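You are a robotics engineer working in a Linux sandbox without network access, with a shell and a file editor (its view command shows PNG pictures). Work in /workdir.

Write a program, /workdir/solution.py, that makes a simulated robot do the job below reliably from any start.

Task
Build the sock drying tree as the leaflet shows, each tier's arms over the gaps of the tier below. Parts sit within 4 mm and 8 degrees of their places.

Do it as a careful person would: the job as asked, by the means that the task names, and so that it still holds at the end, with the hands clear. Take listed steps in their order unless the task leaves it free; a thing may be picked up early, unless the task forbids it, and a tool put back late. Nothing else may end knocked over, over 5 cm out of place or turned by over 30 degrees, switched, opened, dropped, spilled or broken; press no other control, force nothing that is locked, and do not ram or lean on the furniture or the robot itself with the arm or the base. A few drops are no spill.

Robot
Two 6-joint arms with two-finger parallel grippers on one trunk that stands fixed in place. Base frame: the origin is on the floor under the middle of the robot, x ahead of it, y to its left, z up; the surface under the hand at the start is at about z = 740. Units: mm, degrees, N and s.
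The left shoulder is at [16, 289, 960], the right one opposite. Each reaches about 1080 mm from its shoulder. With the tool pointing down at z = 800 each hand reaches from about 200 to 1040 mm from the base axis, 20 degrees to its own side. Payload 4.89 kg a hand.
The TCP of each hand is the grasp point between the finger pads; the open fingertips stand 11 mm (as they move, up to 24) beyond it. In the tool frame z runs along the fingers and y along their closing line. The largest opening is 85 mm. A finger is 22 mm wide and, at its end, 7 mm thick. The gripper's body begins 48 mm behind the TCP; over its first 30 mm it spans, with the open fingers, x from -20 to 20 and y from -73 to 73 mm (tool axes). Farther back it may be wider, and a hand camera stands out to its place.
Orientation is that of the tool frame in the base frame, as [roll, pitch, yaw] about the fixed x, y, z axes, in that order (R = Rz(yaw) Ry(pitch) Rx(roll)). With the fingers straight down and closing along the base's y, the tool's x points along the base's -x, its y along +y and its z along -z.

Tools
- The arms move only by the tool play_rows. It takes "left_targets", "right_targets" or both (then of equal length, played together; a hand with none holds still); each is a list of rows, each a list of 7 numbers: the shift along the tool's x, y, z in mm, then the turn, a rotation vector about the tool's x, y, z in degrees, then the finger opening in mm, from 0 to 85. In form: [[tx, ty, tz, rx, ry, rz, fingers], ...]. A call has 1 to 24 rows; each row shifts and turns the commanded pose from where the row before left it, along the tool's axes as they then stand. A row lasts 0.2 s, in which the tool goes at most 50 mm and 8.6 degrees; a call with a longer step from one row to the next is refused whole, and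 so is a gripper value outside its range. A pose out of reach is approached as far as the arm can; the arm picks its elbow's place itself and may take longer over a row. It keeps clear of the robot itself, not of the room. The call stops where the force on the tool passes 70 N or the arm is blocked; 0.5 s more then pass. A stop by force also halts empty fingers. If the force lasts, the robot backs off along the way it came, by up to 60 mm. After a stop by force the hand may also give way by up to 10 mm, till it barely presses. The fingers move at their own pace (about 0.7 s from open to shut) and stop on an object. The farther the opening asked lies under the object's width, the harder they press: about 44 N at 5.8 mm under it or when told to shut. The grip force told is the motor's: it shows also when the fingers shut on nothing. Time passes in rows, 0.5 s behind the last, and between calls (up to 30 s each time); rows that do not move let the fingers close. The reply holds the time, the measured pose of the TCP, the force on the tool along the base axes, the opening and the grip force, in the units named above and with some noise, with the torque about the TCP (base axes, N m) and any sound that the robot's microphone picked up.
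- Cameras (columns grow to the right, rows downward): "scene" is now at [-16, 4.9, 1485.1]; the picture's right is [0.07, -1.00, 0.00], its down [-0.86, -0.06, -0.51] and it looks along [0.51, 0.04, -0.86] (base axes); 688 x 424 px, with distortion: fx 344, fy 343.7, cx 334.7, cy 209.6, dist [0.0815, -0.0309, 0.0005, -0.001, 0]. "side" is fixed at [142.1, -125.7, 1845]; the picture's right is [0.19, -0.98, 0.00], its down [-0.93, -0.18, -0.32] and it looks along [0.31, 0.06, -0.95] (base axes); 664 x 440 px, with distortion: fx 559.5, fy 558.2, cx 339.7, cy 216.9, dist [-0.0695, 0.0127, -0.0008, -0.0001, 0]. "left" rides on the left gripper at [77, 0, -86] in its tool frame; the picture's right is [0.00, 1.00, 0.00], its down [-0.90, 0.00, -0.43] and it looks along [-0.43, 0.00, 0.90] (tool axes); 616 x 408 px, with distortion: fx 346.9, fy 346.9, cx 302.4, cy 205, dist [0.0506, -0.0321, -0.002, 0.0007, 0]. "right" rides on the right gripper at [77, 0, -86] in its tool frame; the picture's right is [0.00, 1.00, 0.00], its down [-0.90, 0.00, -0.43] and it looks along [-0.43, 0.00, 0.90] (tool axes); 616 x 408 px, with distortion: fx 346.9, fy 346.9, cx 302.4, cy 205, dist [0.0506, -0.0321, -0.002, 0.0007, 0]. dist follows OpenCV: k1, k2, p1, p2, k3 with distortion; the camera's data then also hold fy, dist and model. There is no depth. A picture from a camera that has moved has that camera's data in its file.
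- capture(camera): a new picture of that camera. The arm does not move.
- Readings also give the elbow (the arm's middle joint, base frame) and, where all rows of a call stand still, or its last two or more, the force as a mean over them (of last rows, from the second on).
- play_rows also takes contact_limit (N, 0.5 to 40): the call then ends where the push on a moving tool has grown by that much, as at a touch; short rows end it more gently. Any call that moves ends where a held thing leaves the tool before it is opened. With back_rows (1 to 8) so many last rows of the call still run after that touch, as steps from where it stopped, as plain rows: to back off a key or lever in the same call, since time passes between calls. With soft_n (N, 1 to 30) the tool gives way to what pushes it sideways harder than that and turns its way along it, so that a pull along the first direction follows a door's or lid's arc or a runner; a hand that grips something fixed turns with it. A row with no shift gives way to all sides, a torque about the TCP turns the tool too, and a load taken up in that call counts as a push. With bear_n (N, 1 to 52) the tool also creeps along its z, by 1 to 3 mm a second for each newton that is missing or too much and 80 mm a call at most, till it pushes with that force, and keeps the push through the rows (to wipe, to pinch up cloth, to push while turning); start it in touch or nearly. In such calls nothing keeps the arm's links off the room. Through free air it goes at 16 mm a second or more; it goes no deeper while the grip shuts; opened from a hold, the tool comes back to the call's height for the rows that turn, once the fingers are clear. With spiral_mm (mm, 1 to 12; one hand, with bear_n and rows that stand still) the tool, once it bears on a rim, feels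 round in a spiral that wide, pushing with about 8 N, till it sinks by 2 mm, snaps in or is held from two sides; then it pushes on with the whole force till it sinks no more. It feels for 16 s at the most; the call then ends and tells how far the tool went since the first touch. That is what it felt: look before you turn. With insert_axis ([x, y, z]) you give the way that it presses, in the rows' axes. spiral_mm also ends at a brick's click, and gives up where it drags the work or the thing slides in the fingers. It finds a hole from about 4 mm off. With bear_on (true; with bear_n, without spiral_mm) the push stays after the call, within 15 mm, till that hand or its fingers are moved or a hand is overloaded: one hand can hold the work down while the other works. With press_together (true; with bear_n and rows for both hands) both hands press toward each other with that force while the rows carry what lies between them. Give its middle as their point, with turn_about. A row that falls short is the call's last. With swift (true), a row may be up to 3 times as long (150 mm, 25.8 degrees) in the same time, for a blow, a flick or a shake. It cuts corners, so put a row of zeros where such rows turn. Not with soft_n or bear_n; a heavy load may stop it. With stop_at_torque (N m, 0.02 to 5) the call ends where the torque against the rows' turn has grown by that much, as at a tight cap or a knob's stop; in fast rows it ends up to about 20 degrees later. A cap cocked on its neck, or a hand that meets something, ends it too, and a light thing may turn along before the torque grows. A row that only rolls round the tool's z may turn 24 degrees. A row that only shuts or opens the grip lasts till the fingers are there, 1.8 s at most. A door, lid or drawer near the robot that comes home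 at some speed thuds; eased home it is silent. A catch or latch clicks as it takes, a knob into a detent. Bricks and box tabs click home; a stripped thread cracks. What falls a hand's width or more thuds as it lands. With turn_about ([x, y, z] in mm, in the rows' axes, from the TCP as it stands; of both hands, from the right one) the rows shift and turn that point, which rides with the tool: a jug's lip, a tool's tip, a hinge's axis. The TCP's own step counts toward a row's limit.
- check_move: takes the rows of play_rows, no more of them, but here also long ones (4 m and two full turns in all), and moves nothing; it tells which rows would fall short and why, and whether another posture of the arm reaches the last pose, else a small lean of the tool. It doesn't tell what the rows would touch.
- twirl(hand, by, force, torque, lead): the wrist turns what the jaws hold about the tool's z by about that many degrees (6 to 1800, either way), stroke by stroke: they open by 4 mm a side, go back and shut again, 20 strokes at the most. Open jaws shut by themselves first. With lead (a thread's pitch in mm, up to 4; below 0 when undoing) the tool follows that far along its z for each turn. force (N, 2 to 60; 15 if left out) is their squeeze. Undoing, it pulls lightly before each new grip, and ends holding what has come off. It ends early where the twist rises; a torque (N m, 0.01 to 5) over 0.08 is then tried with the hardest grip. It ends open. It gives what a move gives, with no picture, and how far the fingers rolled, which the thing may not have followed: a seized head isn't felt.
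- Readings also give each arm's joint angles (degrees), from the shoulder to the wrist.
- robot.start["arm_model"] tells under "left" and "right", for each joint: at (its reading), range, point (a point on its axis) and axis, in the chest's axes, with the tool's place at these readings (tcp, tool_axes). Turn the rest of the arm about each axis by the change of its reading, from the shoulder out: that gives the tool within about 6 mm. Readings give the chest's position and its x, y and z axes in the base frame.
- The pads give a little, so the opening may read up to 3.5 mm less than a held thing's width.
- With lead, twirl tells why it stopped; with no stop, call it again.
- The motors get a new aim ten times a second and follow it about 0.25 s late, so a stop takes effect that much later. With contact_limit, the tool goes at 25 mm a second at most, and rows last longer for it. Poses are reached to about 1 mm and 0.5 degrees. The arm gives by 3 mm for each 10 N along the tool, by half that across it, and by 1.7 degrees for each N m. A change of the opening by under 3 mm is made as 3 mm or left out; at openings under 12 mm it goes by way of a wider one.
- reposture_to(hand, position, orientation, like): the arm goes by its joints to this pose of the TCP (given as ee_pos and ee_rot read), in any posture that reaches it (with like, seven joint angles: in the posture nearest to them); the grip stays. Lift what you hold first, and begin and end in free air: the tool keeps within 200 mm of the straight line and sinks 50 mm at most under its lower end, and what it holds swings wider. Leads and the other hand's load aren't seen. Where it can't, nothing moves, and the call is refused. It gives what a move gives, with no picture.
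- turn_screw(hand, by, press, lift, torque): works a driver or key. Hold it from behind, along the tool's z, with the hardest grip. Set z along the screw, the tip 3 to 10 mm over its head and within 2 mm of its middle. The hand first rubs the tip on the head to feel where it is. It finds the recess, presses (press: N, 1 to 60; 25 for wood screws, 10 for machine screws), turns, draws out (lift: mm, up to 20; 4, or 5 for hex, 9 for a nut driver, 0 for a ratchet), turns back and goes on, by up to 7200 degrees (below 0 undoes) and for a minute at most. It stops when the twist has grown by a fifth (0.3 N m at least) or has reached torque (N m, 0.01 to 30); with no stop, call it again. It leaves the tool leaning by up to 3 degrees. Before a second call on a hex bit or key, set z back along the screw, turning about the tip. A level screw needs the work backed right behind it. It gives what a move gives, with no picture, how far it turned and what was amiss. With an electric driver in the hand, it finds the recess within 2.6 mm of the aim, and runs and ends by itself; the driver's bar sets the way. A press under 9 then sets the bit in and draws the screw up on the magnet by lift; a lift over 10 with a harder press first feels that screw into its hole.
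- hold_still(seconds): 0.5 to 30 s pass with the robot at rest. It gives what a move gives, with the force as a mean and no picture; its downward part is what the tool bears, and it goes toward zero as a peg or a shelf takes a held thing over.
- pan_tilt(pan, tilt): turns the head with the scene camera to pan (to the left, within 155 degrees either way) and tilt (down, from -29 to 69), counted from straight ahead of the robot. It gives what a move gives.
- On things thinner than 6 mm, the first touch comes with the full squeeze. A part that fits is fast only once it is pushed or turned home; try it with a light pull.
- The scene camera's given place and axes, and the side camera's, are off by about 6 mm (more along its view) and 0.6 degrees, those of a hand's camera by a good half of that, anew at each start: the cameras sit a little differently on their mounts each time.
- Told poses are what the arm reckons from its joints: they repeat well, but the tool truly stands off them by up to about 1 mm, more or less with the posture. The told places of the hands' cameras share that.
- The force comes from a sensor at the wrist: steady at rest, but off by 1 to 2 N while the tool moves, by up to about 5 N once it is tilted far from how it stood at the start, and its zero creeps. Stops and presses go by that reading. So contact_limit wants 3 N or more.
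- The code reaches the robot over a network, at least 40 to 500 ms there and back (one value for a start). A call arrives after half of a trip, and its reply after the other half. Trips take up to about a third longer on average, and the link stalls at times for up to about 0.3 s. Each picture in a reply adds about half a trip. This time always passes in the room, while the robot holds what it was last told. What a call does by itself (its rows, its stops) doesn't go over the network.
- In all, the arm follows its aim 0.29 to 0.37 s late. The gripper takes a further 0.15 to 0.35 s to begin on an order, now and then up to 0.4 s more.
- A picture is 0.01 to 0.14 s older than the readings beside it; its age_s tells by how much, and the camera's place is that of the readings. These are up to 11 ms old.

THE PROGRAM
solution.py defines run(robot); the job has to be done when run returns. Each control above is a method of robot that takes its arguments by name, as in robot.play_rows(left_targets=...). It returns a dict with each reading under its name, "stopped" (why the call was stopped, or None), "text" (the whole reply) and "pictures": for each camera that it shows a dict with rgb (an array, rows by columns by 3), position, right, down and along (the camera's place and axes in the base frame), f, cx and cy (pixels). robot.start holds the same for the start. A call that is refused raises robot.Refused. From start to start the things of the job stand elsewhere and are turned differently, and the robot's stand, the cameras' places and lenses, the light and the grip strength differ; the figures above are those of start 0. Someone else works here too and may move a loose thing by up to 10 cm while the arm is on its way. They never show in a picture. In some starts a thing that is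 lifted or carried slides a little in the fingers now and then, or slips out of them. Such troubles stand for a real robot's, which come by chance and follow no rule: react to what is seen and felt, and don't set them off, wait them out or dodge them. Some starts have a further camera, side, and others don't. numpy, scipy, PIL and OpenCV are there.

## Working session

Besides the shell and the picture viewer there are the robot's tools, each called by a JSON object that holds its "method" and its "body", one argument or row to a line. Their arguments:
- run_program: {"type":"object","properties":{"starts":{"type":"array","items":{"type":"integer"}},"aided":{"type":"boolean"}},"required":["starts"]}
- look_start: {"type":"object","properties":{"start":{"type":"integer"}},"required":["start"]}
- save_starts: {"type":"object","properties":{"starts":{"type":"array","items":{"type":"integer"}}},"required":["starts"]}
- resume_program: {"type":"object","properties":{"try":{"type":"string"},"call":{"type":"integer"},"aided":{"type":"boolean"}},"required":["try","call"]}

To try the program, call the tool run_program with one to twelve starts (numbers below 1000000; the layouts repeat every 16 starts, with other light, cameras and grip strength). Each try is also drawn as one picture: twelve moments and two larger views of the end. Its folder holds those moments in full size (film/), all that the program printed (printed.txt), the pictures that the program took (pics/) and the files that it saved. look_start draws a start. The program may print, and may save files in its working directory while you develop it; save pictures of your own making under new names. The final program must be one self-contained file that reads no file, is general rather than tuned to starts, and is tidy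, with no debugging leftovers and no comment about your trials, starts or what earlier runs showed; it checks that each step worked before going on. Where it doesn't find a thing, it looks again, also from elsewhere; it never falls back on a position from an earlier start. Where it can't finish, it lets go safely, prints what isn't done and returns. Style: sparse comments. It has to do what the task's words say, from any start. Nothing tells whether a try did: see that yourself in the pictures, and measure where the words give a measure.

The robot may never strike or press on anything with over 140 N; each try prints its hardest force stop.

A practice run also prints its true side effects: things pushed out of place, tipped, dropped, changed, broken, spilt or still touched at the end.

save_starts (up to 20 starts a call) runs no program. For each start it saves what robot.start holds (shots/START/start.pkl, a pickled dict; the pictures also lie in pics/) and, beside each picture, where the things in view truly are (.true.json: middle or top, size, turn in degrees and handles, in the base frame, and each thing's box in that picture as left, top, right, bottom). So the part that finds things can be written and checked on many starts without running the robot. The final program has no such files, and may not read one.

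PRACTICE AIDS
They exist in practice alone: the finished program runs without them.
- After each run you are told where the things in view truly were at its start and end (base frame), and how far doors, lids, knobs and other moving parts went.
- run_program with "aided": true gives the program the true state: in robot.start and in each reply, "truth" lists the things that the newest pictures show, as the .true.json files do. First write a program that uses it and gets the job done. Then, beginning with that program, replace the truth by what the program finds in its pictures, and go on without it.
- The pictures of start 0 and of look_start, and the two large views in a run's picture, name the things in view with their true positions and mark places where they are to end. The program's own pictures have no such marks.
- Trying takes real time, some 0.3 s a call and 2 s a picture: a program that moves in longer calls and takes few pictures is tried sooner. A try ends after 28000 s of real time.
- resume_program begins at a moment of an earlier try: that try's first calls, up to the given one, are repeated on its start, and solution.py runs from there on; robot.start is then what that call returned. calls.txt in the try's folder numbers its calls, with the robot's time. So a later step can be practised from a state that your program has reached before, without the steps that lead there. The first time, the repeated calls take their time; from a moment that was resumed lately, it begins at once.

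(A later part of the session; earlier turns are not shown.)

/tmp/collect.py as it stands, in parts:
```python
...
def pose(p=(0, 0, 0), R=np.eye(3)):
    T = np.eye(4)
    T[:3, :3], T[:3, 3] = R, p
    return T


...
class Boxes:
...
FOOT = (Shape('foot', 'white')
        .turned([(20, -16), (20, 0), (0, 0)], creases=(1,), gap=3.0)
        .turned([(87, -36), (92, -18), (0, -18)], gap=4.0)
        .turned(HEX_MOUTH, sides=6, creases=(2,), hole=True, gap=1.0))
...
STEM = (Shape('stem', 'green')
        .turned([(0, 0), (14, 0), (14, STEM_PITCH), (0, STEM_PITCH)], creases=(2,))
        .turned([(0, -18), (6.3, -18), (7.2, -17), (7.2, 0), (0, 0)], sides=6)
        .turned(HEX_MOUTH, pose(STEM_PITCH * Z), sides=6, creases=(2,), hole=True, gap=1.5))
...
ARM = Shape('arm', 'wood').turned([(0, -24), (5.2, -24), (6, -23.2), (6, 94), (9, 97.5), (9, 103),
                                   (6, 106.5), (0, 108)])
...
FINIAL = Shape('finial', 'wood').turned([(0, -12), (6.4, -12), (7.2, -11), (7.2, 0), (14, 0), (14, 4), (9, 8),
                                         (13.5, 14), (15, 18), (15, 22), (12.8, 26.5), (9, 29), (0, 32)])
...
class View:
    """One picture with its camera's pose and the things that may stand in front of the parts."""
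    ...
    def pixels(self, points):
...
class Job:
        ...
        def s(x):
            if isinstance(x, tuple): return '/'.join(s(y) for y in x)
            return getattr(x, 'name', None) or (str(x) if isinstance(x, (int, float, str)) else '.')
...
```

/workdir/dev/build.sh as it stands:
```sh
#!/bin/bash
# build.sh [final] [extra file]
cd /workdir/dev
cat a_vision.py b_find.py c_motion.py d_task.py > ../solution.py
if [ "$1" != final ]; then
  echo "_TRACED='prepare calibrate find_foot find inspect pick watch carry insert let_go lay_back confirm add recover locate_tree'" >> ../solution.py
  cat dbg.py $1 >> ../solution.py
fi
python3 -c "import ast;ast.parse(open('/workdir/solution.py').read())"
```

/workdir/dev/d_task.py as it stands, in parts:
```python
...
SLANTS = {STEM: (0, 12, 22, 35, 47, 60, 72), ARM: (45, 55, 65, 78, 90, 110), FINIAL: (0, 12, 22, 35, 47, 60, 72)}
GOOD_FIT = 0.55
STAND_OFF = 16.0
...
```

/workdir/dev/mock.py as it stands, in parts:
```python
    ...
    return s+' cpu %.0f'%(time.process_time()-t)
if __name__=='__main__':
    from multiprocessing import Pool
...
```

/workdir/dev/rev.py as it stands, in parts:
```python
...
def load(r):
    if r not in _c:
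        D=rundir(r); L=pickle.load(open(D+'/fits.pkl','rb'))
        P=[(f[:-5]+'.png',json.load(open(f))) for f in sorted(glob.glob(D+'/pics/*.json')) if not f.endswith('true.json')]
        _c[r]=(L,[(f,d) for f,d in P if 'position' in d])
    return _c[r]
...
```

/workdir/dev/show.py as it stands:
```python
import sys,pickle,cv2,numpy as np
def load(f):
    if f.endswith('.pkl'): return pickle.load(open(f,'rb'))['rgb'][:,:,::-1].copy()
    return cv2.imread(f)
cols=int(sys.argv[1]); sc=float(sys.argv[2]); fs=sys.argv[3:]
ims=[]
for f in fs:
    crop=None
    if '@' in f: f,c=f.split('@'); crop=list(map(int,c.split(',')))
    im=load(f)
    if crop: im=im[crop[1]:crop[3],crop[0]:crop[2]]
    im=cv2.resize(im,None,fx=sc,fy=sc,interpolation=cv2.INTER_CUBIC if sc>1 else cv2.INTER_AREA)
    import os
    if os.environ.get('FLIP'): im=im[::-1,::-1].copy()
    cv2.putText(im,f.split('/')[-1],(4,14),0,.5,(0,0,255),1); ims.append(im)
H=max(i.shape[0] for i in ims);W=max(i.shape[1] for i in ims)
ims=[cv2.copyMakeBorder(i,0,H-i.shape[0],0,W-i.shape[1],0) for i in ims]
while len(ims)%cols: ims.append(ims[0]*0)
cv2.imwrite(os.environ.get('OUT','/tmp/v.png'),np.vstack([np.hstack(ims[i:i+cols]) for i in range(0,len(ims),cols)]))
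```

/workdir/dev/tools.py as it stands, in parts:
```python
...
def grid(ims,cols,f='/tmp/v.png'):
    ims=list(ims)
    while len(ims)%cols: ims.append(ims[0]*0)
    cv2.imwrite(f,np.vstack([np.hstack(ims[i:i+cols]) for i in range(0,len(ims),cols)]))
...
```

```bash
cd /workdir/dev; grep -h "pick finial\|measure\|confirm finial" ../runs/015_start*/log.txt | cut -c1-150; grep -h -A3 "> confirm finial" ../runs/015_start*/log.txt | grep "finial 0" | cut -c1-100; sed -i 's/^GOOD_FIT = 0.55/GOOD_FIT = 0.45/' d_task.py; ./build.sh x_drop.py; sed -i 's/^GOOD_FIT = 0.45$/GOOD_FIT = 0.55/' d_task.py; tail -3 ../solution.py
```

```text
   fit#305 pick finial 0.68/74 [419.4, 413.8, 757.9] d[-0.5, -0.1, 0.1, -0.1, 0.1, 0.0] 
> confirm finial/. 0.5/0.5/4/1.5/1.5/2 t=772 call=358 cpu=131
   fit#312 pick finial 0.60/69 [337.5, 437.1, 757.6] d[1.1, 0.3, -0.1, 0.1, -0.1, 0.0] 
> confirm finial/. 0.5/0.5/4/1.5/1.5/2 t=785 call=361 cpu=133
   fit#299 pick finial 0.45/64 [329.4, 403.7, 757.9] d[-6.0, 2.1, -0.1, 0.0, 0.0, -0.0] 
   fit#365 pick finial 0.66/67 [336.0, 401.1, 758.0] d[0.5, -0.3, 0.0, -0.1, -0.1, -0.0] 
> confirm finial/. 0.5/0.5/4/1.5/1.5/2 t=848 call=376 cpu=155
   fit#321 pick finial 0.60/79 [411.4, 359.1, 758.0] d[0.5, -1.0, 0.1, -0.1, -0.1, 0.0] 
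> confirm finial/. 0.5/0.5/4/1.5/1.5/2 t=706 call=352 cpu=144
   fit#307 pick finial 0.59/73 [351.9, 402.5, 757.4] d[1.1, -0.5, -0.1, 0.1, -0.2, -0.0] 
> confirm finial/. 0.5/0.5/4/1.5/1.5/2 t=692 call=340 cpu=123
   fit#297 pick finial 0.36/64 [330.4, 394.4, 758.1] d[-6.2, 2.2, -0.1, -0.0, -0.0, -0.0] 
   fit#374 pick finial 0.39/64 [330.5, 394.3, 758.1] d[-5.9, 2.2, -0.0, -0.0, -0.0, 0.0] 
   fit#439 pick finial 0.84/61 [337.1, 391.7, 758.2] d[0.7, -0.5, 0.0, -0.0, -0.0, 0.0] 
> confirm finial/. 0.5/0.5/4/1.5/1.5/2 t=863 call=388 cpu=174
   fit#311 fit_at_tree finial 0.74/158 [477.1, 44.2, 956.0] d[0.1, -0.0, -0.2, -1.0, -1.1, -0.1] | s
   fit#312 fit_at_tree finial 0.73/158 [477.1, 44.2, 956.0] d[0.1, -0.0, -0.2, -1.1, -1.2, -0.1] | s
   fit#318 fit_at_tree finial 0.79/147 [486.1, 84.5, 957.1] d[0.1, -0.1, 0.2, -0.6, -0.7, -0.1] | st
   fit#319 fit_at_tree finial 0.79/147 [486.1, 84.5, 957.1] d[0.1, -0.1, 0.2, -0.6, -0.7, -0.1] | st
   fit#371 fit_at_tree finial 0.83/131 [439.5, 4.5, 957.1] d[0.0, -0.1, 0.2, -0.4, 0.4, 0.1] | stem 
   fit#372 fit_at_tree finial 0.83/131 [439.5, 4.5, 957.1] d[0.0, -0.1, 0.2, -0.4, 0.4, 0.1] | stem 
   fit#327 fit_at_tree finial 0.70/160 [525.7, -23.0, 957.0] d[0.0, 0.0, -0.2, 0.6, 0.5, 0.2] | stem
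   fit#328 fit_at_tree finial 0.71/157 [525.7, -23.0, 957.0] d[0.1, 0.0, -0.2, 0.6, 0.4, 0.2] | stem
   fit#313 fit_at_tree finial 0.75/158 [482.5, 46.5, 956.7] d[0.0, 0.1, 0.1, -0.8, -0.8, 0.1] | stem
   fit#314 fit_at_tree finial 0.74/158 [482.5, 46.5, 956.7] d[0.0, 0.1, 0.1, -0.7, -0.8, -0.1] | ste
   fit#445 fit_at_tree finial 0.84/139 [504.7, 51.5, 957.5] d[-0.0, 0.0, 0.3, -0.3, 0.0, 0.0] | stem
   fit#446 fit_at_tree finial 0.84/139 [504.7, 51.5, 957.5] d[-0.0, 0.0, 0.3, -0.3, 0.1, 0.0] | stem
                print('trouble', k, e)
    finally:
        _pk.dump(data, open('drops.pkl', 'wb'))
```

{"method": "run_program", "body": {
  "starts": [19,20,23,25,28,30],
  "aided": true
}}

```text
start 19: the program crashed; ended at 171 s after 87 calls; force stops 0; side effects: none; picture: runs/016_start19/film.png
truly, at the start (base frame, mm): drying tree foot middle [439.0, 4.0, 758.0], turned -13.0 degrees; tree stem middle [532.0, 284.0, 784.0], turned -80.0 degrees; wooden arm middle [334.0, -248.0, 762.0], turned -180.0 degrees; wooden arm middle [367.0, -248.0, 762.0], turned 0.0 degrees; wooden arm middle [399.0, -248.0, 762.0], turned 0.0 degrees; tree stem middle [447.0, 381.0, 784.0], turned -40.0 degrees; wooden arm middle [431.0, -248.0, 762.0], turned 0.0 degrees; wooden arm middle [463.0, -248.0, 762.0], turned 0.0 degrees; wooden arm middle [494.0, -248.0, 762.0], turned -180.0 degrees; tree stem middle [348.0, 284.0, 784.0], turned -110.0 degrees; wooden arm middle [527.0, -248.0, 762.0], turned 0.0 degrees; wooden arm middle [559.0, -248.0, 762.0], turned 0.0 degrees; wooden arm middle [590.0, -248.0, 762.0], turned -180.0 degrees; wooden finial middle [335.0, 402.0, 767.0], turned -90.0 degrees; drying tree leaflet middle [826.0, -17.0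, 873.0], turned -90.0 degrees; grey dowel tray middle [462.0, -250.0, 751.0], turned -90.0 degrees
truly, at the end (base frame, mm): drying tree foot middle [439.0, 4.0, 758.0], turned -13.0 degrees; tree stem middle [532.0, 284.0, 784.0], turned -80.0 degrees; wooden arm middle [334.0, -248.0, 762.0], turned -180.0 degrees; wooden arm middle [367.0, -248.0, 762.0], turned 0.0 degrees; wooden arm middle [399.0, -248.0, 762.0], turned 0.0 degrees; tree stem middle [447.0, 381.0, 784.0], turned -40.0 degrees; wooden arm middle [431.0, -248.0, 762.0], turned 0.0 degrees; wooden arm middle [463.0, -248.0, 762.0], turned 0.0 degrees; wooden arm middle [494.0, -248.0, 762.0], turned -180.0 degrees; tree stem middle [441.0, -3.0, 797.0], turned -74.0 degrees; wooden arm middle [527.0, -248.0, 762.0], turned 0.0 degrees; wooden arm middle [559.0, -248.0, 762.0], turned 0.0 degrees; wooden arm middle [590.0, -248.0, 762.0], turned -180.0 degrees; wooden finial middle [335.0, 402.0, 767.0], turned -90.0 degrees; grey dowel tray middle [462.0, -250.0, 751.0], turned -90.0 degrees; grey stem tray middle [440.0, 337.0, 751.0], turned -90.0 degrees
Traceback (most recent call last):
  File "solution.py", line 1466, in run
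    job.add(STEPS[0]); job.add(STEPS[1])
                       ~~~~~~~^^^^^^^^^^
  File "solution.py", line 1414, in g
    return f(self, *a, **k)
  File "solution.py", line 1316, in add
    hand, berth = self.fetch(step)
                  ~~~~~~~~~~^^^^^^
  File "solution.py", line 1297, in fetch
    self.pick(hand, shape, part, grasp)
    ~~~~~~~~~^^^^^^^^^^^^^^^^^^^^^^^^^^
  File "solution.py", line 1414, in g
    return f(self, *a, **k)
  File "solution.py", line 1110, in pick
    raise Trouble(f'the fingers met something beside the {shape.name}')
<run_path>.Trouble: the fingers met something beside the arm

start 20: the program crashed; ended at 180 s after 99 calls; force stops 0; side effects: tree arm is still touched; picture: runs/016_start20/film.png
truly, at the start (base frame, mm): drying tree foot middle [526.0, -23.0, 758.0], turned -20.0 degrees; tree stem middle [596.0, 223.0, 784.0], turned -86.0 degrees; wooden arm middle [375.0, -314.0, 762.0], turned -176.0 degrees; wooden arm middle [408.0, -312.0, 762.0], turned 4.0 degrees; wooden arm middle [440.0, -310.0, 762.0], turned 4.0 degrees; tree stem middle [520.0, 328.0, 784.0], turned -46.0 degrees; wooden arm middle [472.0, -308.0, 762.0], turned 4.0 degrees; wooden arm middle [504.0, -306.0, 762.0], turned 4.0 degrees; wooden arm middle [535.0, -304.0, 762.0], turned -176.0 degrees; tree stem middle [412.0, 241.0, 784.0], turned -116.0 degrees; wooden arm middle [568.0, -302.0, 762.0], turned 4.0 degrees; wooden arm middle [600.0, -300.0, 762.0], turned 4.0 degrees; wooden arm middle [631.0, -298.0, 762.0], turned -176.0 degrees; wooden finial middle [411.0, 359.0, 767.0], turned -96.0 degrees; grey stem tray middle [510.0, 284.0, 751.0], turned -96.0 degrees; grey dowel tray middle [503.0, -308.0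, 751.0], turned -86.0 degrees
truly, at the end (base frame, mm): drying tree foot middle [527.0, -23.0, 758.0], turned -20.0 degrees; tree stem middle [596.0, 223.0, 784.0], turned -86.0 degrees; wooden arm middle [375.0, -314.0, 762.0], turned -176.0 degrees; wooden arm middle [408.0, -312.0, 762.0], turned 4.0 degrees; wooden arm middle [440.0, -310.0, 762.0], turned 4.0 degrees; tree stem middle [520.0, 328.0, 784.0], turned -46.0 degrees; wooden arm middle [472.0, -308.0, 762.0], turned 4.0 degrees; wooden arm middle [504.0, -306.0, 762.0], turned 4.0 degrees; wooden arm middle [535.0, -304.0, 762.0], turned -176.0 degrees; tree stem middle [529.0, -31.0, 797.0], turned -80.0 degrees; wooden arm middle [568.0, -302.0, 762.0], turned 4.0 degrees; wooden arm middle [461.0, -1.0, 853.0], turned 21.0 degrees; wooden arm middle [631.0, -298.0, 762.0], turned -176.0 degrees; wooden finial middle [411.0, 359.0, 767.0], turned -96.0 degrees; grey stem tray middle [510.0, 284.0, 751.0], turned -96.0 degrees; grey dowel tray middle [504.0, -308.0, 751.0], turned -86.0 degrees
Traceback (most recent call last):
  File "solution.py", line 1466, in run
    job.add(STEPS[0]); job.add(STEPS[1])
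                       ~~~~~~~^^^^^^^^^^
  File "solution.py", line 1414, in g
    return f(self, *a, **k)
  File "solution.py", line 1327, in add
    self.insert(hand, step)
    ~~~~~~~~~~~^^^^^^^^^^^^
  File "solution.py", line 1414, in g
    return f(self, *a, **k)
  File "solution.py", line 1255, in insert
    self.line_up(hand, step)
    ~~~~~~~~~~~~^^^^^^^^^^^^
  File "solution.py", line 1246, in line_up
    self.carry(hand, step, hand.pose)
    ~~~~~~~~~~^^^^^^^^^^^^^^^^^^^^^^^
  File "solution.py", line 1414, in g
    return f(self, *a, **k)
  File "solution.py", line 1232, in carry
    hand.follow(path)
    ~~~~~~~~~~~^^^^^^
  File "solution.py", line 686, in follow
    raise Trouble(f'the {self.name} hand fell short')
<run_path>.Trouble: the right hand fell short

start 23: the program ran to its end; ended at 594 s after 310 calls; force stops 0; side effects: none; picture: runs/016_start23/film.png
truly, at the start (base frame, mm): drying tree foot middle [482.0, 46.0, 758.0], turned -94.0 degrees; tree stem middle [560.0, 310.0, 784.0], turned -73.0 degrees; wooden arm middle [333.0, -251.0, 762.0], turned -170.0 degrees; wooden arm middle [366.0, -245.0, 762.0], turned 10.0 degrees; wooden arm middle [397.0, -239.0, 762.0], turned 10.0 degrees; tree stem middle [463.0, 396.0, 784.0], turned -33.0 degrees; wooden arm middle [429.0, -234.0, 762.0], turned 10.0 degrees; wooden arm middle [460.0, -228.0, 762.0], turned 10.0 degrees; wooden arm middle [491.0, -222.0, 762.0], turned -170.0 degrees; tree stem middle [377.0, 287.0, 784.0], turned -103.0 degrees; wooden arm middle [523.0, -216.0, 762.0], turned 10.0 degrees; wooden arm middle [555.0, -211.0, 762.0], turned 10.0 degrees; wooden arm middle [585.0, -205.0, 762.0], turned -170.0 degrees; wooden finial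 middle [350.0, 403.0, 767.0], turned -83.0 degrees; grey stem tray middle [463.0, 351.0, 751.0], turned -83.0 degrees; grey dowel tray middle [460.0, -230.0, 751.0], turned -80.0 degrees
truly, at the end (base frame, mm): drying tree foot middle [482.0, 46.0, 758.0], turned -94.0 degrees; tree stem middle [537.0, 153.0, 775.0], turned -81.0 degrees; wooden arm middle [334.0, -251.0, 762.0], turned -170.0 degrees; wooden arm middle [366.0, -245.0, 762.0], turned 10.0 degrees; wooden arm middle [398.0, -239.0, 762.0], turned 10.0 degrees; tree stem middle [504.0, 205.0, 770.0], turned 41.0 degrees; wooden arm middle [429.0, -233.0, 762.0], turned 10.0 degrees; wooden arm middle [506.0, 154.0, 776.0], turned 10.0 degrees; wooden arm middle [514.0, -93.0, 758.0], turned 50.0 degrees; tree stem middle [489.0, 41.0, 797.0], turned -32.0 degrees; wooden arm middle [532.0, 18.0, 760.0], turned 63.0 degrees; wooden arm middle [509.0, -109.0, 757.0], turned 36.0 degrees; wooden arm middle [422.0, 14.0, 835.0], turned 12.0 degrees; wooden finial middle [387.0, 193.0, 755.0], turned -15.0 degrees; grey stem tray middle [463.0, 351.0, 751.0], turned -83.0 degrees; grey dowel tray middle [461.0, -230.0, 751.0], turned -80.0 degrees
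drop 0 arm 0.6 [559. -94. 916.] [([519.0, -105.0, 757.0], -174.0, 94)] @130
drop 1 stem 0.8 [478. 106. 968.] [([506.0, 204.0, 770.0], 46.0, 66)] @157
drop 2 arm 0.35 [ 514. -134.  951.] [([532.0, 18.0, 760.0], 63.0, 84)] @184
drop 3 finial 0.5 [410. 242. 928.] [([387.0, 193.0, 755.0], -15.0, 87)] @220
drop 4 arm 0.7 [538. -80. 916.] [([514.0, -93.0, 758.0], 50.0, 96), ([508.0, -109.0, 757.0], 36.0, 94)] @247
drop 5 stem 0.8 [489.  76. 967.] [([537.0, 153.0, 775.0], -81.0, 89)] @274
drop 6 arm 1.0 [485. 140. 881.] [([506.0, 154.0, 776.0], 10.0, 69)] @302

start 25: the program ran to its end; ended at 560 s after 285 calls; force stops 0; side effects: none; picture: runs/016_start25/film.png
truly, at the start (base frame, mm): drying tree foot middle [505.0, 51.0, 758.0], turned 70.0 degrees; tree stem middle [528.0, 266.0, 784.0], turned -82.0 degrees; wooden arm middle [330.0, -251.0, 762.0], turned -172.0 degrees; wooden arm middle [363.0, -246.0, 762.0], turned 8.0 degrees; wooden arm middle [394.0, -242.0, 762.0], turned 8.0 degrees; tree stem middle [447.0, 367.0, 784.0], turned -42.0 degrees; wooden arm middle [426.0, -237.0, 762.0], turned 8.0 degrees; wooden arm middle [458.0, -233.0, 762.0], turned 8.0 degrees; wooden arm middle [488.0, -229.0, 762.0], turned -172.0 degrees; tree stem middle [344.0, 274.0, 784.0], turned -112.0 degrees; wooden arm middle [521.0, -224.0, 762.0], turned 8.0 degrees; wooden arm middle [553.0, -219.0, 762.0], turned 8.0 degrees; wooden arm middle [583.0, -215.0, 762.0], turned -172.0 degrees; wooden finial middle [337.0, 392.0, 767.0], turned -92.0 degrees; grey dowel tray middle [458.0, -235.0, 751.0], turned -82.0 degrees; drying tree leaflet middle [816.0, 4.0, 873.0], turned -99.0 degrees
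truly, at the end (base frame, mm): drying tree foot middle [505.0, 51.0, 758.0], turned 70.0 degrees; tree stem middle [509.0, 197.0, 775.0], turned 58.0 degrees; wooden arm middle [332.0, -250.0, 762.0], turned -172.0 degrees; wooden arm middle [365.0, -246.0, 762.0], turned 8.0 degrees; wooden arm middle [397.0, -241.0, 762.0], turned 8.0 degrees; tree stem middle [495.0, 231.0, 774.0], turned -137.0 degrees; wooden arm middle [428.0, -237.0, 762.0], turned 8.0 degrees; wooden arm middle [475.0, -223.0, 762.0], turned 8.0 degrees; wooden arm middle [650.0, -13.0, 748.0], turned -26.0 degrees; tree stem middle [510.0, 45.0, 797.0], turned -52.0 degrees; wooden arm middle [534.0, -12.0, 761.0], turned 60.0 degrees; wooden arm middle [504.0, -48.0, 748.0], turned -80.0 degrees; wooden arm middle [438.0, 41.0, 835.0], turned 25.0 degrees; wooden finial middle [337.0, 392.0, 767.0], turned -92.0 degrees; grey dowel tray middle [460.0, -234.0, 751.0], turned -82.0 degrees; grey stem tray middle [439.0, 323.0, 751.0], turned -92.0 degrees
drop 0 arm 0.7 [562. -74. 917.] [([515.0, -71.0, 748.0], -58.0, 89)] @127
drop 1 stem 0.7 [483. 159. 968.] [([499.0, 209.0, 779.0], -136.0, 74)] @153
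drop 2 arm 0.35 [ 528. -140.  952.] [([540.0, -10.0, 761.0], 58.0, 83), ([504.0, -48.0, 748.0], -80.0, 89)] @179
trouble 3 the finial is not where it was @202
drop 4 arm 1.0 [564. -22. 882.] [([650.0, -13.0, 748.0], -26.0, 89)] @222
drop 5 stem 0.8 [509.  80. 969.] [([509.0, 197.0, 775.0], 58.0, 128), ([495.0, 231.0, 774.0], -137.0, 66)] @250
drop 6 arm 0.0 [ 461. -244.  844.] [([475.0, -223.0, 762.0], 8.0, 90)] @277

start 28: the program ran to its end; ended at 507 s after 277 calls; force stops 0; side effects: none; picture: runs/016_start28/film.png
truly, at the start (base frame, mm): drying tree foot middle [477.0, 45.0, 758.0], turned 111.0 degrees; tree stem middle [600.0, 273.0, 784.0], turned -87.0 degrees; wooden arm middle [384.0, -264.0, 762.0], turned -179.0 degrees; wooden arm middle [417.0, -264.0, 762.0], turned 1.0 degrees; wooden arm middle [449.0, -263.0, 762.0], turned 1.0 degrees; tree stem middle [528.0, 380.0, 784.0], turned -47.0 degrees; wooden arm middle [481.0, -263.0, 762.0], turned 1.0 degrees; wooden arm middle [513.0, -262.0, 762.0], turned 1.0 degrees; wooden arm middle [544.0, -262.0, 762.0], turned -179.0 degrees; tree stem middle [417.0, 296.0, 784.0], turned -117.0 degrees; wooden arm middle [577.0, -261.0, 762.0], turned 1.0 degrees; wooden arm middle [609.0, -261.0, 762.0], turned 1.0 degrees; wooden arm middle [640.0, -260.0, 762.0], turned -179.0 degrees; wooden finial middle [420.0, 414.0, 767.0], turned -97.0 degrees; grey dowel tray middle [513.0, -264.0, 751.0], turned -89.0 degrees; grey stem tray middle [516.0, 337.0, 751.0], turned -97.0 degrees
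truly, at the end (base frame, mm): drying tree foot middle [477.0, 45.0, 758.0], turned 111.0 degrees; tree stem middle [480.0, 37.0, 857.0], turned -70.0 degrees; wooden arm middle [382.0, -264.0, 762.0], turned -179.0 degrees; wooden arm middle [414.0, -264.0, 762.0], turned -179.0 degrees; wooden arm middle [446.0, -263.0, 762.0], turned -179.0 degrees; tree stem middle [509.0, 242.0, 783.0], turned -56.0 degrees; wooden arm middle [478.0, -263.0, 762.0], turned -179.0 degrees; wooden arm middle [510.0, -262.0, 762.0], turned -179.0 degrees; wooden arm middle [542.0, -262.0, 762.0], turned -179.0 degrees; tree stem middle [472.0, 38.0, 797.0], turned -130.0 degrees; wooden arm middle [559.0, -253.0, 762.0], turned 1.0 degrees; wooden arm middle [403.0, -49.0, 759.0], turned -178.0 degrees; wooden arm middle [454.0, 109.0, 835.0], turned -53.0 degrees; wooden finial middle [380.0, 282.0, 759.0], turned 171.0 degrees; grey dowel tray middle [511.0, -264.0, 751.0], turned -89.0 degrees; grey stem tray middle [516.0, 337.0, 751.0], turned -97.0 degrees
drop 0 arm 1.0 [417. -28. 882.] [([403.0, -48.0, 759.0], -178.0, 100)] @124
drop 1 stem 0.5 [503. 249. 969.] [([509.0, 242.0, 783.0], -56.0, 0)] @150
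drop 2 arm 0.0 [ 575. -272.  844.] [([559.0, -253.0, 762.0], 1.0, 90)] @175
drop 3 finial 0.5 [445. 246. 963.] [([380.0, 282.0, 759.0], 171.0, 87)] @210
trouble 4 the fingers met something beside the arm @226
drop 5 stem 1.0 [477.  46. 932.] [([480.0, 37.0, 857.0], -70.0, 0)] @246
trouble 6 the fingers missed the arm @277

start 30: the program ran to its end; ended at 545 s after 285 calls; force stops 0; side effects: none; picture: runs/016_start30/film.png
truly, at the start (base frame, mm): drying tree foot middle [486.0, 84.0, 758.0], turned 63.0 degrees; tree stem middle [540.0, 332.0, 784.0], turned -76.0 degrees; wooden arm middle [325.0, -217.0, 762.0], turned -179.0 degrees; wooden arm middle [358.0, -217.0, 762.0], turned 1.0 degrees; wooden arm middle [390.0, -216.0, 762.0], turned 1.0 degrees; tree stem middle [449.0, 424.0, 784.0], turned -36.0 degrees; wooden arm middle [422.0, -216.0, 762.0], turned 1.0 degrees; wooden arm middle [454.0, -215.0, 762.0], turned 1.0 degrees; wooden arm middle [485.0, -215.0, 762.0], turned -179.0 degrees; tree stem middle [357.0, 320.0, 784.0], turned -106.0 degrees; wooden arm middle [518.0, -214.0, 762.0], turned 1.0 degrees; wooden arm middle [550.0, -213.0, 762.0], turned 1.0 degrees; wooden arm middle [581.0, -213.0, 762.0], turned -179.0 degrees; wooden finial middle [336.0, 437.0, 767.0], turned -86.0 degrees; drying tree leaflet middle [774.0, 4.0, 873.0], turned -93.0 degrees; grey stem tray middle [446.0, 379.0, 751.0], turned -86.0 degrees
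truly, at the end (base frame, mm): drying tree foot middle [537.0, 83.0, 758.0], turned 64.0 degrees; tree stem middle [540.0, 332.0, 784.0], turned -76.0 degrees; wooden arm middle [325.0, -217.0, 762.0], turned -179.0 degrees; wooden arm middle [357.0, -217.0, 762.0], turned -179.0 degrees; wooden arm middle [389.0, -216.0, 762.0], turned -179.0 degrees; tree stem middle [512.0, 194.0, 758.0], turned -2.0 degrees; wooden arm middle [421.0, -216.0, 762.0], turned -179.0 degrees; wooden arm middle [453.0, -215.0, 762.0], turned -179.0 degrees; wooden arm middle [486.0, -212.0, 762.0], turned -179.0 degrees; tree stem middle [542.0, 77.0, 797.0], turned -55.0 degrees; wooden arm middle [420.0, -94.0, 758.0], turned 145.0 degrees; wooden arm middle [542.0, -91.0, 758.0], turned 161.0 degrees; wooden arm middle [470.0, 78.0, 835.0], turned 21.0 degrees; wooden finial middle [261.0, 308.0, 757.0], turned -145.0 degrees; grey dowel tray middle [453.0, -217.0, 751.0], turned -89.0 degrees; grey stem tray middle [446.0, 379.0, 751.0], turned -86.0 degrees
Setback: the foot is not where it was. @17
drop 0 arm 0.5 [ 564. -136.  915.] [([543.0, -91.0, 758.0], 161.0, 95)] @144
drop 1 stem 0.6 [496. 227. 968.] [([511.0, 194.0, 758.0], -3.0, 66)] @170
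drop 2 arm 0.35 [ 531. -124.  950.] [([419.0, -94.0, 758.0], 123.0, 95)] @197
drop 3 finial 0.7 [472. 202. 928.] [([261.0, 308.0, 757.0], -145.0, 180)] @232
drop 4 arm 0.0 [ 484. -223.  844.] [] @259
drop 5 stem 0.0 [538. 340. 896.] [] @276
trouble 6 the fingers met something beside the arm @285
```

```bash
cd /workdir/dev; tail -n 22 ../runs/016_start19/log.txt | cut -c1-230; echo; tail -n 42 ../runs/016_start20/log.txt | cut -c1-260
```

```text
   fit#118 right_way_round arm 0.11/71 [599.2, -385.1, 750.5] d[0.0, -0.1, 0.6, 0.0, -0.0, -0.0] 
   fit#119 right_way_round arm 0.20/72 [515.6, -385.2, 750.9] d[0.0, 0.1, -0.2, 0.0, -0.0, 0.0] 
   fit#120 fit_loose arm 0.55/202 [516.2, -385.0, 750.3] d[0.4, 0.1, -0.6, 0.0, -0.6, 0.1] 
   fit#121 fit_loose arm 0.28/295 [461.3, -289.1, 760.8] d[-0.2, 1.5, 1.4, 2.1, 0.4, 0.8] 
   fit#122 right_way_round arm 0.40/95 [461.3, -289.1, 760.8] d[0.0, -0.0, 0.0, 0.0, -0.0, -0.0] 
   fit#123 right_way_round arm 0.16/91 [433.6, -210.1, 763.5] d[0.0, 0.0, 0.2, -0.0, 0.0, 0.0] 
   fit#124 fit_loose arm 0.40/295 [447.7, -306.3, 760.1] d[5.3, 0.2, -2.1, -0.7, -0.7, -0.6] 
   fit#125 right_way_round arm 0.39/95 [447.8, -306.3, 760.1] d[0.0, 0.0, 0.1, 0.0, 0.0, 0.0] 
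   fit#126 right_way_round arm 0.35/87 [530.8, -307.2, 761.3] d[0.0, 0.1, 0.9, -0.0, 0.0, -0.0] 
   play r 19  [ 573.3 -385.6  826.2] e [-0.2 -0.8  0.1] 0.2 F [2.  1.1 2.7] w 21.7 
> watch left arm/0 . t=159 call=81 cpu=41
   play l 19  [394.3 162.4 908.6] e [-0.  -0.2 -0.5] 0.2 F [ 0.6  1.4 -0.6] w 84.7 
> pick right arm . . t=165 call=83 cpu=41
   fit#127 pick arm 0.49/105 [517.4, -386.0, 750.2] d[1.2, -1.2, -0.1, -0.0, -0.0, -0.2] 
   fit#128 right_way_round arm 0.43/23 [516.9, -386.1, 750.2] d[0.0, 0.0, -0.5, 0.0, -0.0, -0.0] 
   fit#129 right_way_round arm 0.15/27 [600.8, -386.2, 750.7] d[0.0, -0.0, 0.5, 0.0, 0.0, 0.0] 
   play r 4  [ 574.3 -386.3  792.1] e [-0.4 -0.2  0.1] 0.3 F [2.  0.5 2.7] w 21.7 
   extra: ["stopped in row 8 (right hand): the force on the tool changed by as much as was asked; the commanded pose now lies on the row's line, as far along as the tool got"]
   play r 10 {'contact_limit': 8} [ 574.6 -386.2  777.3] e [-0.1 -0.1 11.3] 0.3 F [1.8 1.4 3.9] w 21.7 stopped in row 8 (right hand): the force on the tool changed by as much as was asked; the commanded pose now lies on the row's 
   play r 5  [ 574.4 -386.2  826.9] e [-0.2 -0.1 -0.4] 0.1 F [2.3 0.9 2. ] w 21.7 
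  !! pick the fingers met something beside the arm
  !! add the fingers met something beside the arm

   fit#80 fit_loose arm 0.42/143 [529.1, -261.7, 768.7] d[2.0, -5.9, 7.1, 0.0, 6.6, -2.4] 
   fit#81 right_way_round arm 0.41/45 [529.3, -262.4, 768.7] d[0.1, 0.1, -0.7, 0.0, -0.0, 0.0] 
   fit#82 right_way_round arm 0.15/47 [522.7, -178.7, 770.9] d[0.0, -0.0, 0.7, 0.0, 0.0, -0.0] 
   fit#83 fit_loose arm 0.69/110 [567.1, -281.1, 762.1] d[1.5, -2.3, 2.1, 0.3, 8.3, -2.7] 
   fit#84 right_way_round arm 0.84/18 [567.1, -281.5, 762.1] d[0.0, 0.0, -0.5, -0.0, -0.0, 0.0] 
   fit#85 right_way_round arm 0.23/25 [559.5, -197.8, 765.5] d[0.0, 0.0, 0.3, -0.0, 0.0, -0.0] 
   fit#86 fit_loose arm 0.56/144 [597.8, -285.7, 764.4] d[1.0, -4.2, 4.0, -1.2, 11.9, -3.8] 
   fit#87 right_way_round arm 0.45/44 [597.9, -286.2, 764.4] d[0.0, -0.0, -0.5, 0.0, -0.0, -0.0] 
   fit#88 right_way_round arm 0.14/46 [589.6, -202.3, 767.7] d[-0.0, 0.0, 0.1, -0.0, -0.0, -0.0] 
   fit#89 fit_loose arm 0.46/129 [505.6, -287.0, 756.2] d[1.1, -4.0, -2.8, 5.2, 8.1, -2.4] 
   fit#90 right_way_round arm 0.06/29 [505.6, -287.4, 756.2] d[0.0, -0.0, -0.3, 0.0, 0.0, -0.0] 
   fit#91 right_way_round arm 0.16/27 [496.2, -203.7, 765.8] d[0.0, -0.0, -0.4, 0.0, 0.0, 0.0] 
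   fit#92 fit_loose arm 0.49/124 [496.3, -203.6, 765.8] d[0.1, 0.5, 0.0, -1.1, -0.1, -0.5] 
   fit#93 fit_loose arm 0.59/100 [561.4, -262.4, 770.5] d[-6.0, -4.1, 6.6, -6.6, -4.8, 4.0] 
   fit#94 right_way_round arm 0.70/25 [561.3, -263.0, 770.5] d[-0.1, -0.2, -0.6, -0.0, 0.0, 0.0] 
   fit#95 right_way_round arm 0.14/32 [563.4, -179.6, 759.5] d[-0.0, 0.1, 0.4, -0.0, -0.0, 0.0] 
   play r 11  [ 592.4 -229.9  843. ] e [ 0.1 -0.6  1. ] 0.2 F [ 1.5 -1.5  2. ] w 21.3 
> watch left arm/0 . t=150 call=82 cpu=33
   play l 19  [509.9 140.4 909.3] e [-0.5 -0.2  0.2] 0.4 F [-2.4 -2.2  2.4] w 84.8 
> pick right arm . . t=155 call=84 cpu=33
   fit#96 pick arm 0.74/106 [599.2, -287.4, 764.5] d[2.8, -1.6, 0.1, -0.0, 0.0, -2.0] 
   fit#97 right_way_round arm 0.73/22 [599.3, -287.7, 764.5] d[0.0, 0.1, -0.3, 0.0, -0.0, 0.0] 
   fit#98 right_way_round arm 0.23/28 [593.9, -203.8, 767.8] d[0.0, -0.0, 0.1, 0.0, 0.0, -0.0] 
   play r 4  [ 595.4 -231.6  809.2] e [-0.2 -0.8  1.1] 0.2 F [ 1.  -1.6  2.5] w 21.3 
   play r 10 {'contact_limit': 8} [ 595.9 -231.5  783.3] e [ 0.3 -0.7  1.2] 0.2 F [ 1.  -1.2  2.4] w 21.3 
   play r 3  [ 595.9 -231.5  783.3] e [ 0.3 -0.7  1.2] 0.2 F [ 0.9 -1.1  2.5] w 12.0 
   play r 9  [ 595.7 -231.2  852.9] e [ 0.1 -0.4  0.8] 0.2 F [ 0.9 -1.4  1.7] w 12.0 
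> carry right arm/0 . t=165 call=89 cpu=33
   fit#99 fit_top stem 0.87/268 [526.5, -22.8, 776.9] d[-0.2, 0.4, -0.0, -0.1, -0.0, -0.4] 
   play r 22  [440.1  10.4 889.3] e [-0.2  0.5  1.1] 0.3 F [ 0.1 -0.1  0.5] w 11.5 
> insert right arm/0 t=171 call=92 cpu=34
   fit#100 fit_top stem 0.63/380 [526.6, -22.7, 777.0] d[-0.0, 0.5, 0.1, 0.3, -0.0, 0.6] 
   fit#101 fit_at_tree arm 0.35/135 [468.1, -0.3, 836.8] d[1.5, -0.7, 0.7, -0.8, 0.2, 0.8] | stem 0.63/379 [526.5, -22.8, 777.0] d[-0.1, -0.1, -0.0, 0.2, -0.0, 0.3] 
   fit#102 fit_at_tree arm 0.67/182 [479.7, -5.2, 855.5] d[3.4, -0.5, 0.7, -0.1, 29.9, 0.3] | stem 0.69/348 [526.5, -22.7, 776.9] d[-0.1, -0.0, -0.0, 0.2, -0.0, 0.3] 
> carry right arm/0 . t=171 call=94 cpu=35
   fit#103 fit_top stem 0.75/271 [526.4, -22.5, 776.9] d[-0.1, 0.2, -0.0, -0.1, -0.2, 0.4] 
   play r 13  [444.1   6.5 889.9] e [-3.   1.8  2.9] 0.7 F [-10.3   4.1  10.7] w 12.0 
   play r 2  [445.9   5.8 887.5] e [-1.2  1.1  0.5] 0.3 F [-12.3   6.1  11.7] w 12.0 
   play r 2  [451.4   2.1 884.5] e [ 4.3 -2.6 -2.5] 0.9 F [-0.8 -0.4  0.2] w 12.0 
  !! carry the right hand fell short
  !! insert the right hand fell short
  !! add the right hand fell short
```

```bash
cd /workdir/dev; grep "fit_loose" ../runs/016_start19/log.txt | tail -n 16 | cut -c1-90;  grep -n "fit_loose arm" ../runs/016_start20/log.txt | cut -c1-90; ls ../runs/016_start20/pics | tail -12; S=400 C=3 python3 rev.py 16/20 96 102; cp /tmp/v.png /tmp/a.png; python3 show.py 2 1 $(ls ../runs/016_start20/pics/*right.png | tail -n 4 | head -n 2) $(ls ../runs/016_start19/pics/*right.png | tail -n 3 | head -n 2)
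```

```text
   fit#93 fit_loose arm 0.77/275 [333.6, -288.2, 759.5] d[-2.2, 0.7, -1.7, -0.2, -0.0, -0.
   fit#96 fit_loose arm 0.93/272 [333.6, -205.4, 759.6] d[0.0, -1.2, 0.4, 0.1, 0.1, 0.0] 
   fit#97 fit_loose arm 0.81/292 [495.4, -288.7, 761.6] d[-2.3, 2.3, 1.4, -0.5, 0.1, 0.2] 
   fit#100 fit_loose arm 0.96/289 [495.2, -205.8, 761.1] d[-0.1, -1.1, 0.3, 0.2, -0.0, -0.
   fit#101 fit_loose arm 0.78/292 [431.9, -288.5, 759.7] d[-2.3, 2.5, -0.7, 0.0, -0.1, -0.
   fit#104 fit_loose arm 0.96/291 [431.8, -205.5, 760.0] d[-0.1, -1.0, 0.2, -0.0, -0.1, 0.
   fit#105 fit_loose arm 0.80/294 [367.2, -288.5, 759.6] d[-2.8, 0.5, -1.2, -0.0, 0.0, 0.0
   fit#108 fit_loose arm 0.97/289 [367.2, -205.5, 759.8] d[-0.0, -1.0, 0.3, -0.2, -0.0, 0.
   fit#109 fit_loose arm 0.79/292 [464.1, -288.6, 760.7] d[-1.7, 0.3, 0.5, -0.1, -0.1, -0.
   fit#112 fit_loose arm 0.96/291 [464.2, -205.7, 760.9] d[-0.1, -1.0, 0.2, -0.0, -0.0, 0.
   fit#113 fit_loose arm 0.78/297 [592.3, -288.6, 761.3] d[-2.6, 0.4, 2.6, -0.2, 0.0, -0.1
   fit#116 fit_loose arm 0.92/290 [592.4, -205.5, 761.1] d[-0.1, -0.9, -0.0, -0.2, 0.0, -0
   fit#117 fit_loose arm 0.51/200 [599.8, -385.1, 750.5] d[-3.6, 2.0, -9.6, 2.3, -0.6, 0.9
   fit#120 fit_loose arm 0.55/202 [516.2, -385.0, 750.3] d[0.4, 0.1, -0.6, 0.0, -0.6, 0.1]
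   fit#121 fit_loose arm 0.28/295 [461.3, -289.1, 760.8] d[-0.2, 1.5, 1.4, 2.1, 0.4, 0.8] 
   fit#124 fit_loose arm 0.40/295 [447.7, -306.3, 760.1] d[5.3, 0.2, -2.1, -0.7, -0.7, -0.
130:   fit#80 fit_loose arm 0.42/143 [529.1, -261.7, 768.7] d[2.0, -5.9, 7.1, 0.0, 6.6, -2
133:   fit#83 fit_loose arm 0.69/110 [567.1, -281.1, 762.1] d[1.5, -2.3, 2.1, 0.3, 8.3, -2
136:   fit#86 fit_loose arm 0.56/144 [597.8, -285.7, 764.4] d[1.0, -4.2, 4.0, -1.2, 11.9, 
139:   fit#89 fit_loose arm 0.46/129 [505.6, -287.0, 756.2] d[1.1, -4.0, -2.8, 5.2, 8.1, -
142:   fit#92 fit_loose arm 0.49/124 [496.3, -203.6, 765.8] d[0.1, 0.5, 0.0, -1.1, -0.1, -
143:   fit#93 fit_loose arm 0.59/100 [561.4, -262.4, 770.5] d[-6.0, -4.1, 6.6, -6.6, -4.8,
101_right.json
101_right.png
107_right.json
107_right.png
113_left.json
113_left.png
117_left.json
117_left.png
118_right.json
118_right.png
119_left.json
119_left.pngTraceback (most recent call last):
  File "/workdir/dev/rev.py", line 24, in <module>
    e,V=views_of(sys.argv[1],int(a))
        ~~~~~~~~^^^^^^^^^^^^^^^^^^^^
  File "/workdir/dev/rev.py", line 14, in views_of
    L,P=load(r); e=L[n]; out=[]
        ~~~~^^^
  File "/workdir/dev/rev.py", line 9, in load
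    D=rundir(r); L=pickle.load(open(D+'/fits.pkl','rb'))
                               ~~~~^^^^^^^^^^^^^^^^^^^^
FileNotFoundError: [Errno 2] No such file or directory: '/workdir/runs/016_start20/fits.pkl'
```

View /tmp/v.png

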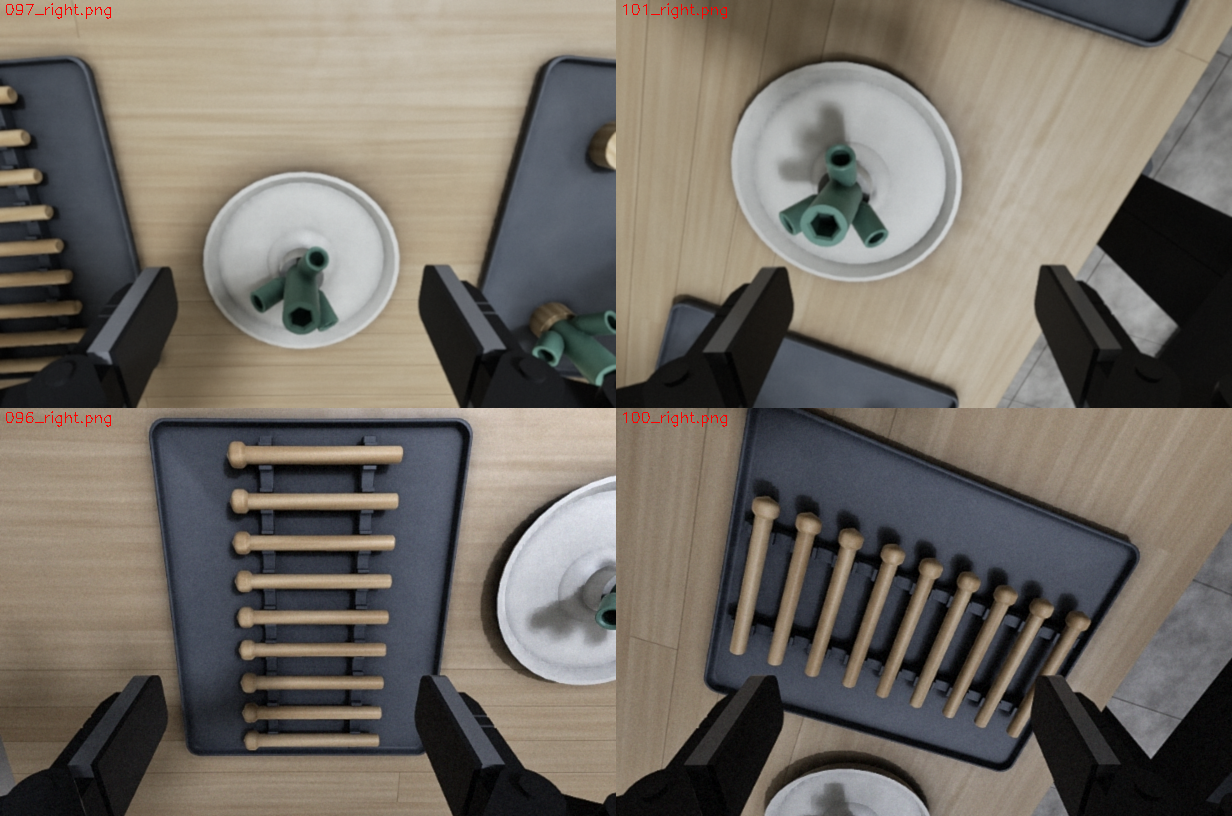

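View /tmp/a.png

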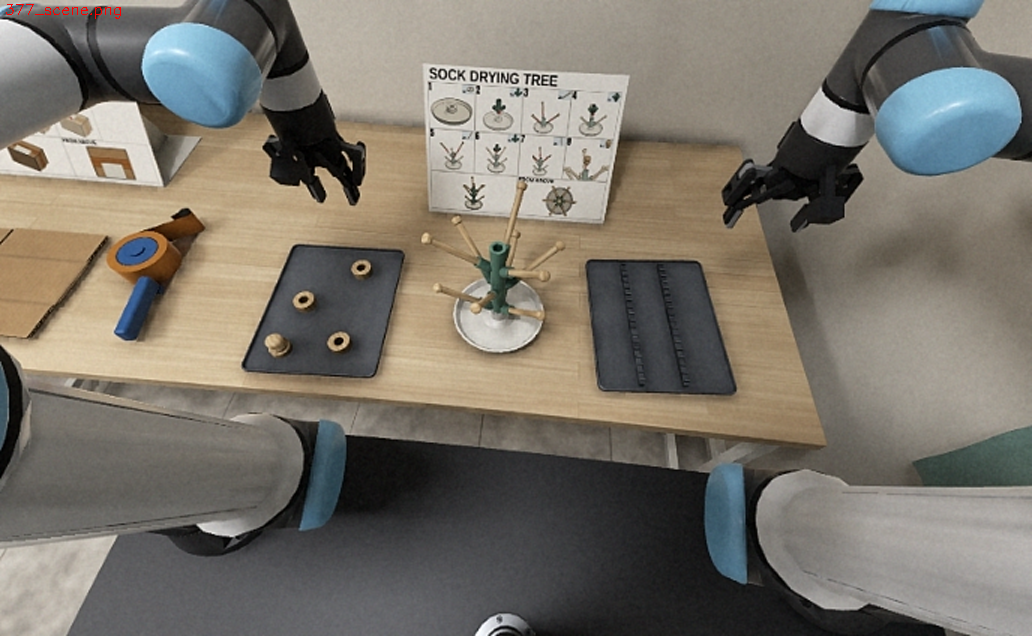

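```bash
cd /workdir/dev; cat > drops.py <<'E'
"""drop dataset access"""
from tools import *
SH={s.name:s for s in (FOOT,STEM,ARM,FINIAL)}
def load_drops(pattern='0[1-9]*'):
    out=[]
    for f in sorted(glob.glob('/workdir/runs/%s/drops.pkl'%pattern)):
        for d in pickle.load(open(f,'rb')):
            d['run']=f.split('/')[-2]; d['tree']=[(SH[n],T) for n,T in d['tree']]; out.append(d)
    return out
def view_of(d):
    v=View(d['pic'],d['mount'],d['balance'],[(Boxes(b),T) for b,T in d['screens']] if d['cam']!='scene' else ())
    if d['cam']=='scene': v.pose=pose(d['shift'])@v.pose
    return v
def crop(v,p,half,out=200,label=''):
    c=v.pixels(np.array(p,float)); sc=out/2/half
    im=cv2.warpAffine(np.uint8(np.clip(v.rgb[:,:,::-1],0,255)),np.array([[sc,0,(half-c[0])*sc],[0,sc,(half-c[1])*sc]]),(out,out),flags=cv2.INTER_CUBIC)
    cv2.putText(im,label,(3,12),0,.4,(0,255,255),1); return im
if __name__=='__main__':
    D=load_drops()
    grid([crop(view_of(d),d['target']['centre'],100,240,d['run'][-2:]+' '+d['tag']) for d in D if d['tag'][:2]=='a '],6)
E
python3 drops.py
```

```text
(no output)
```

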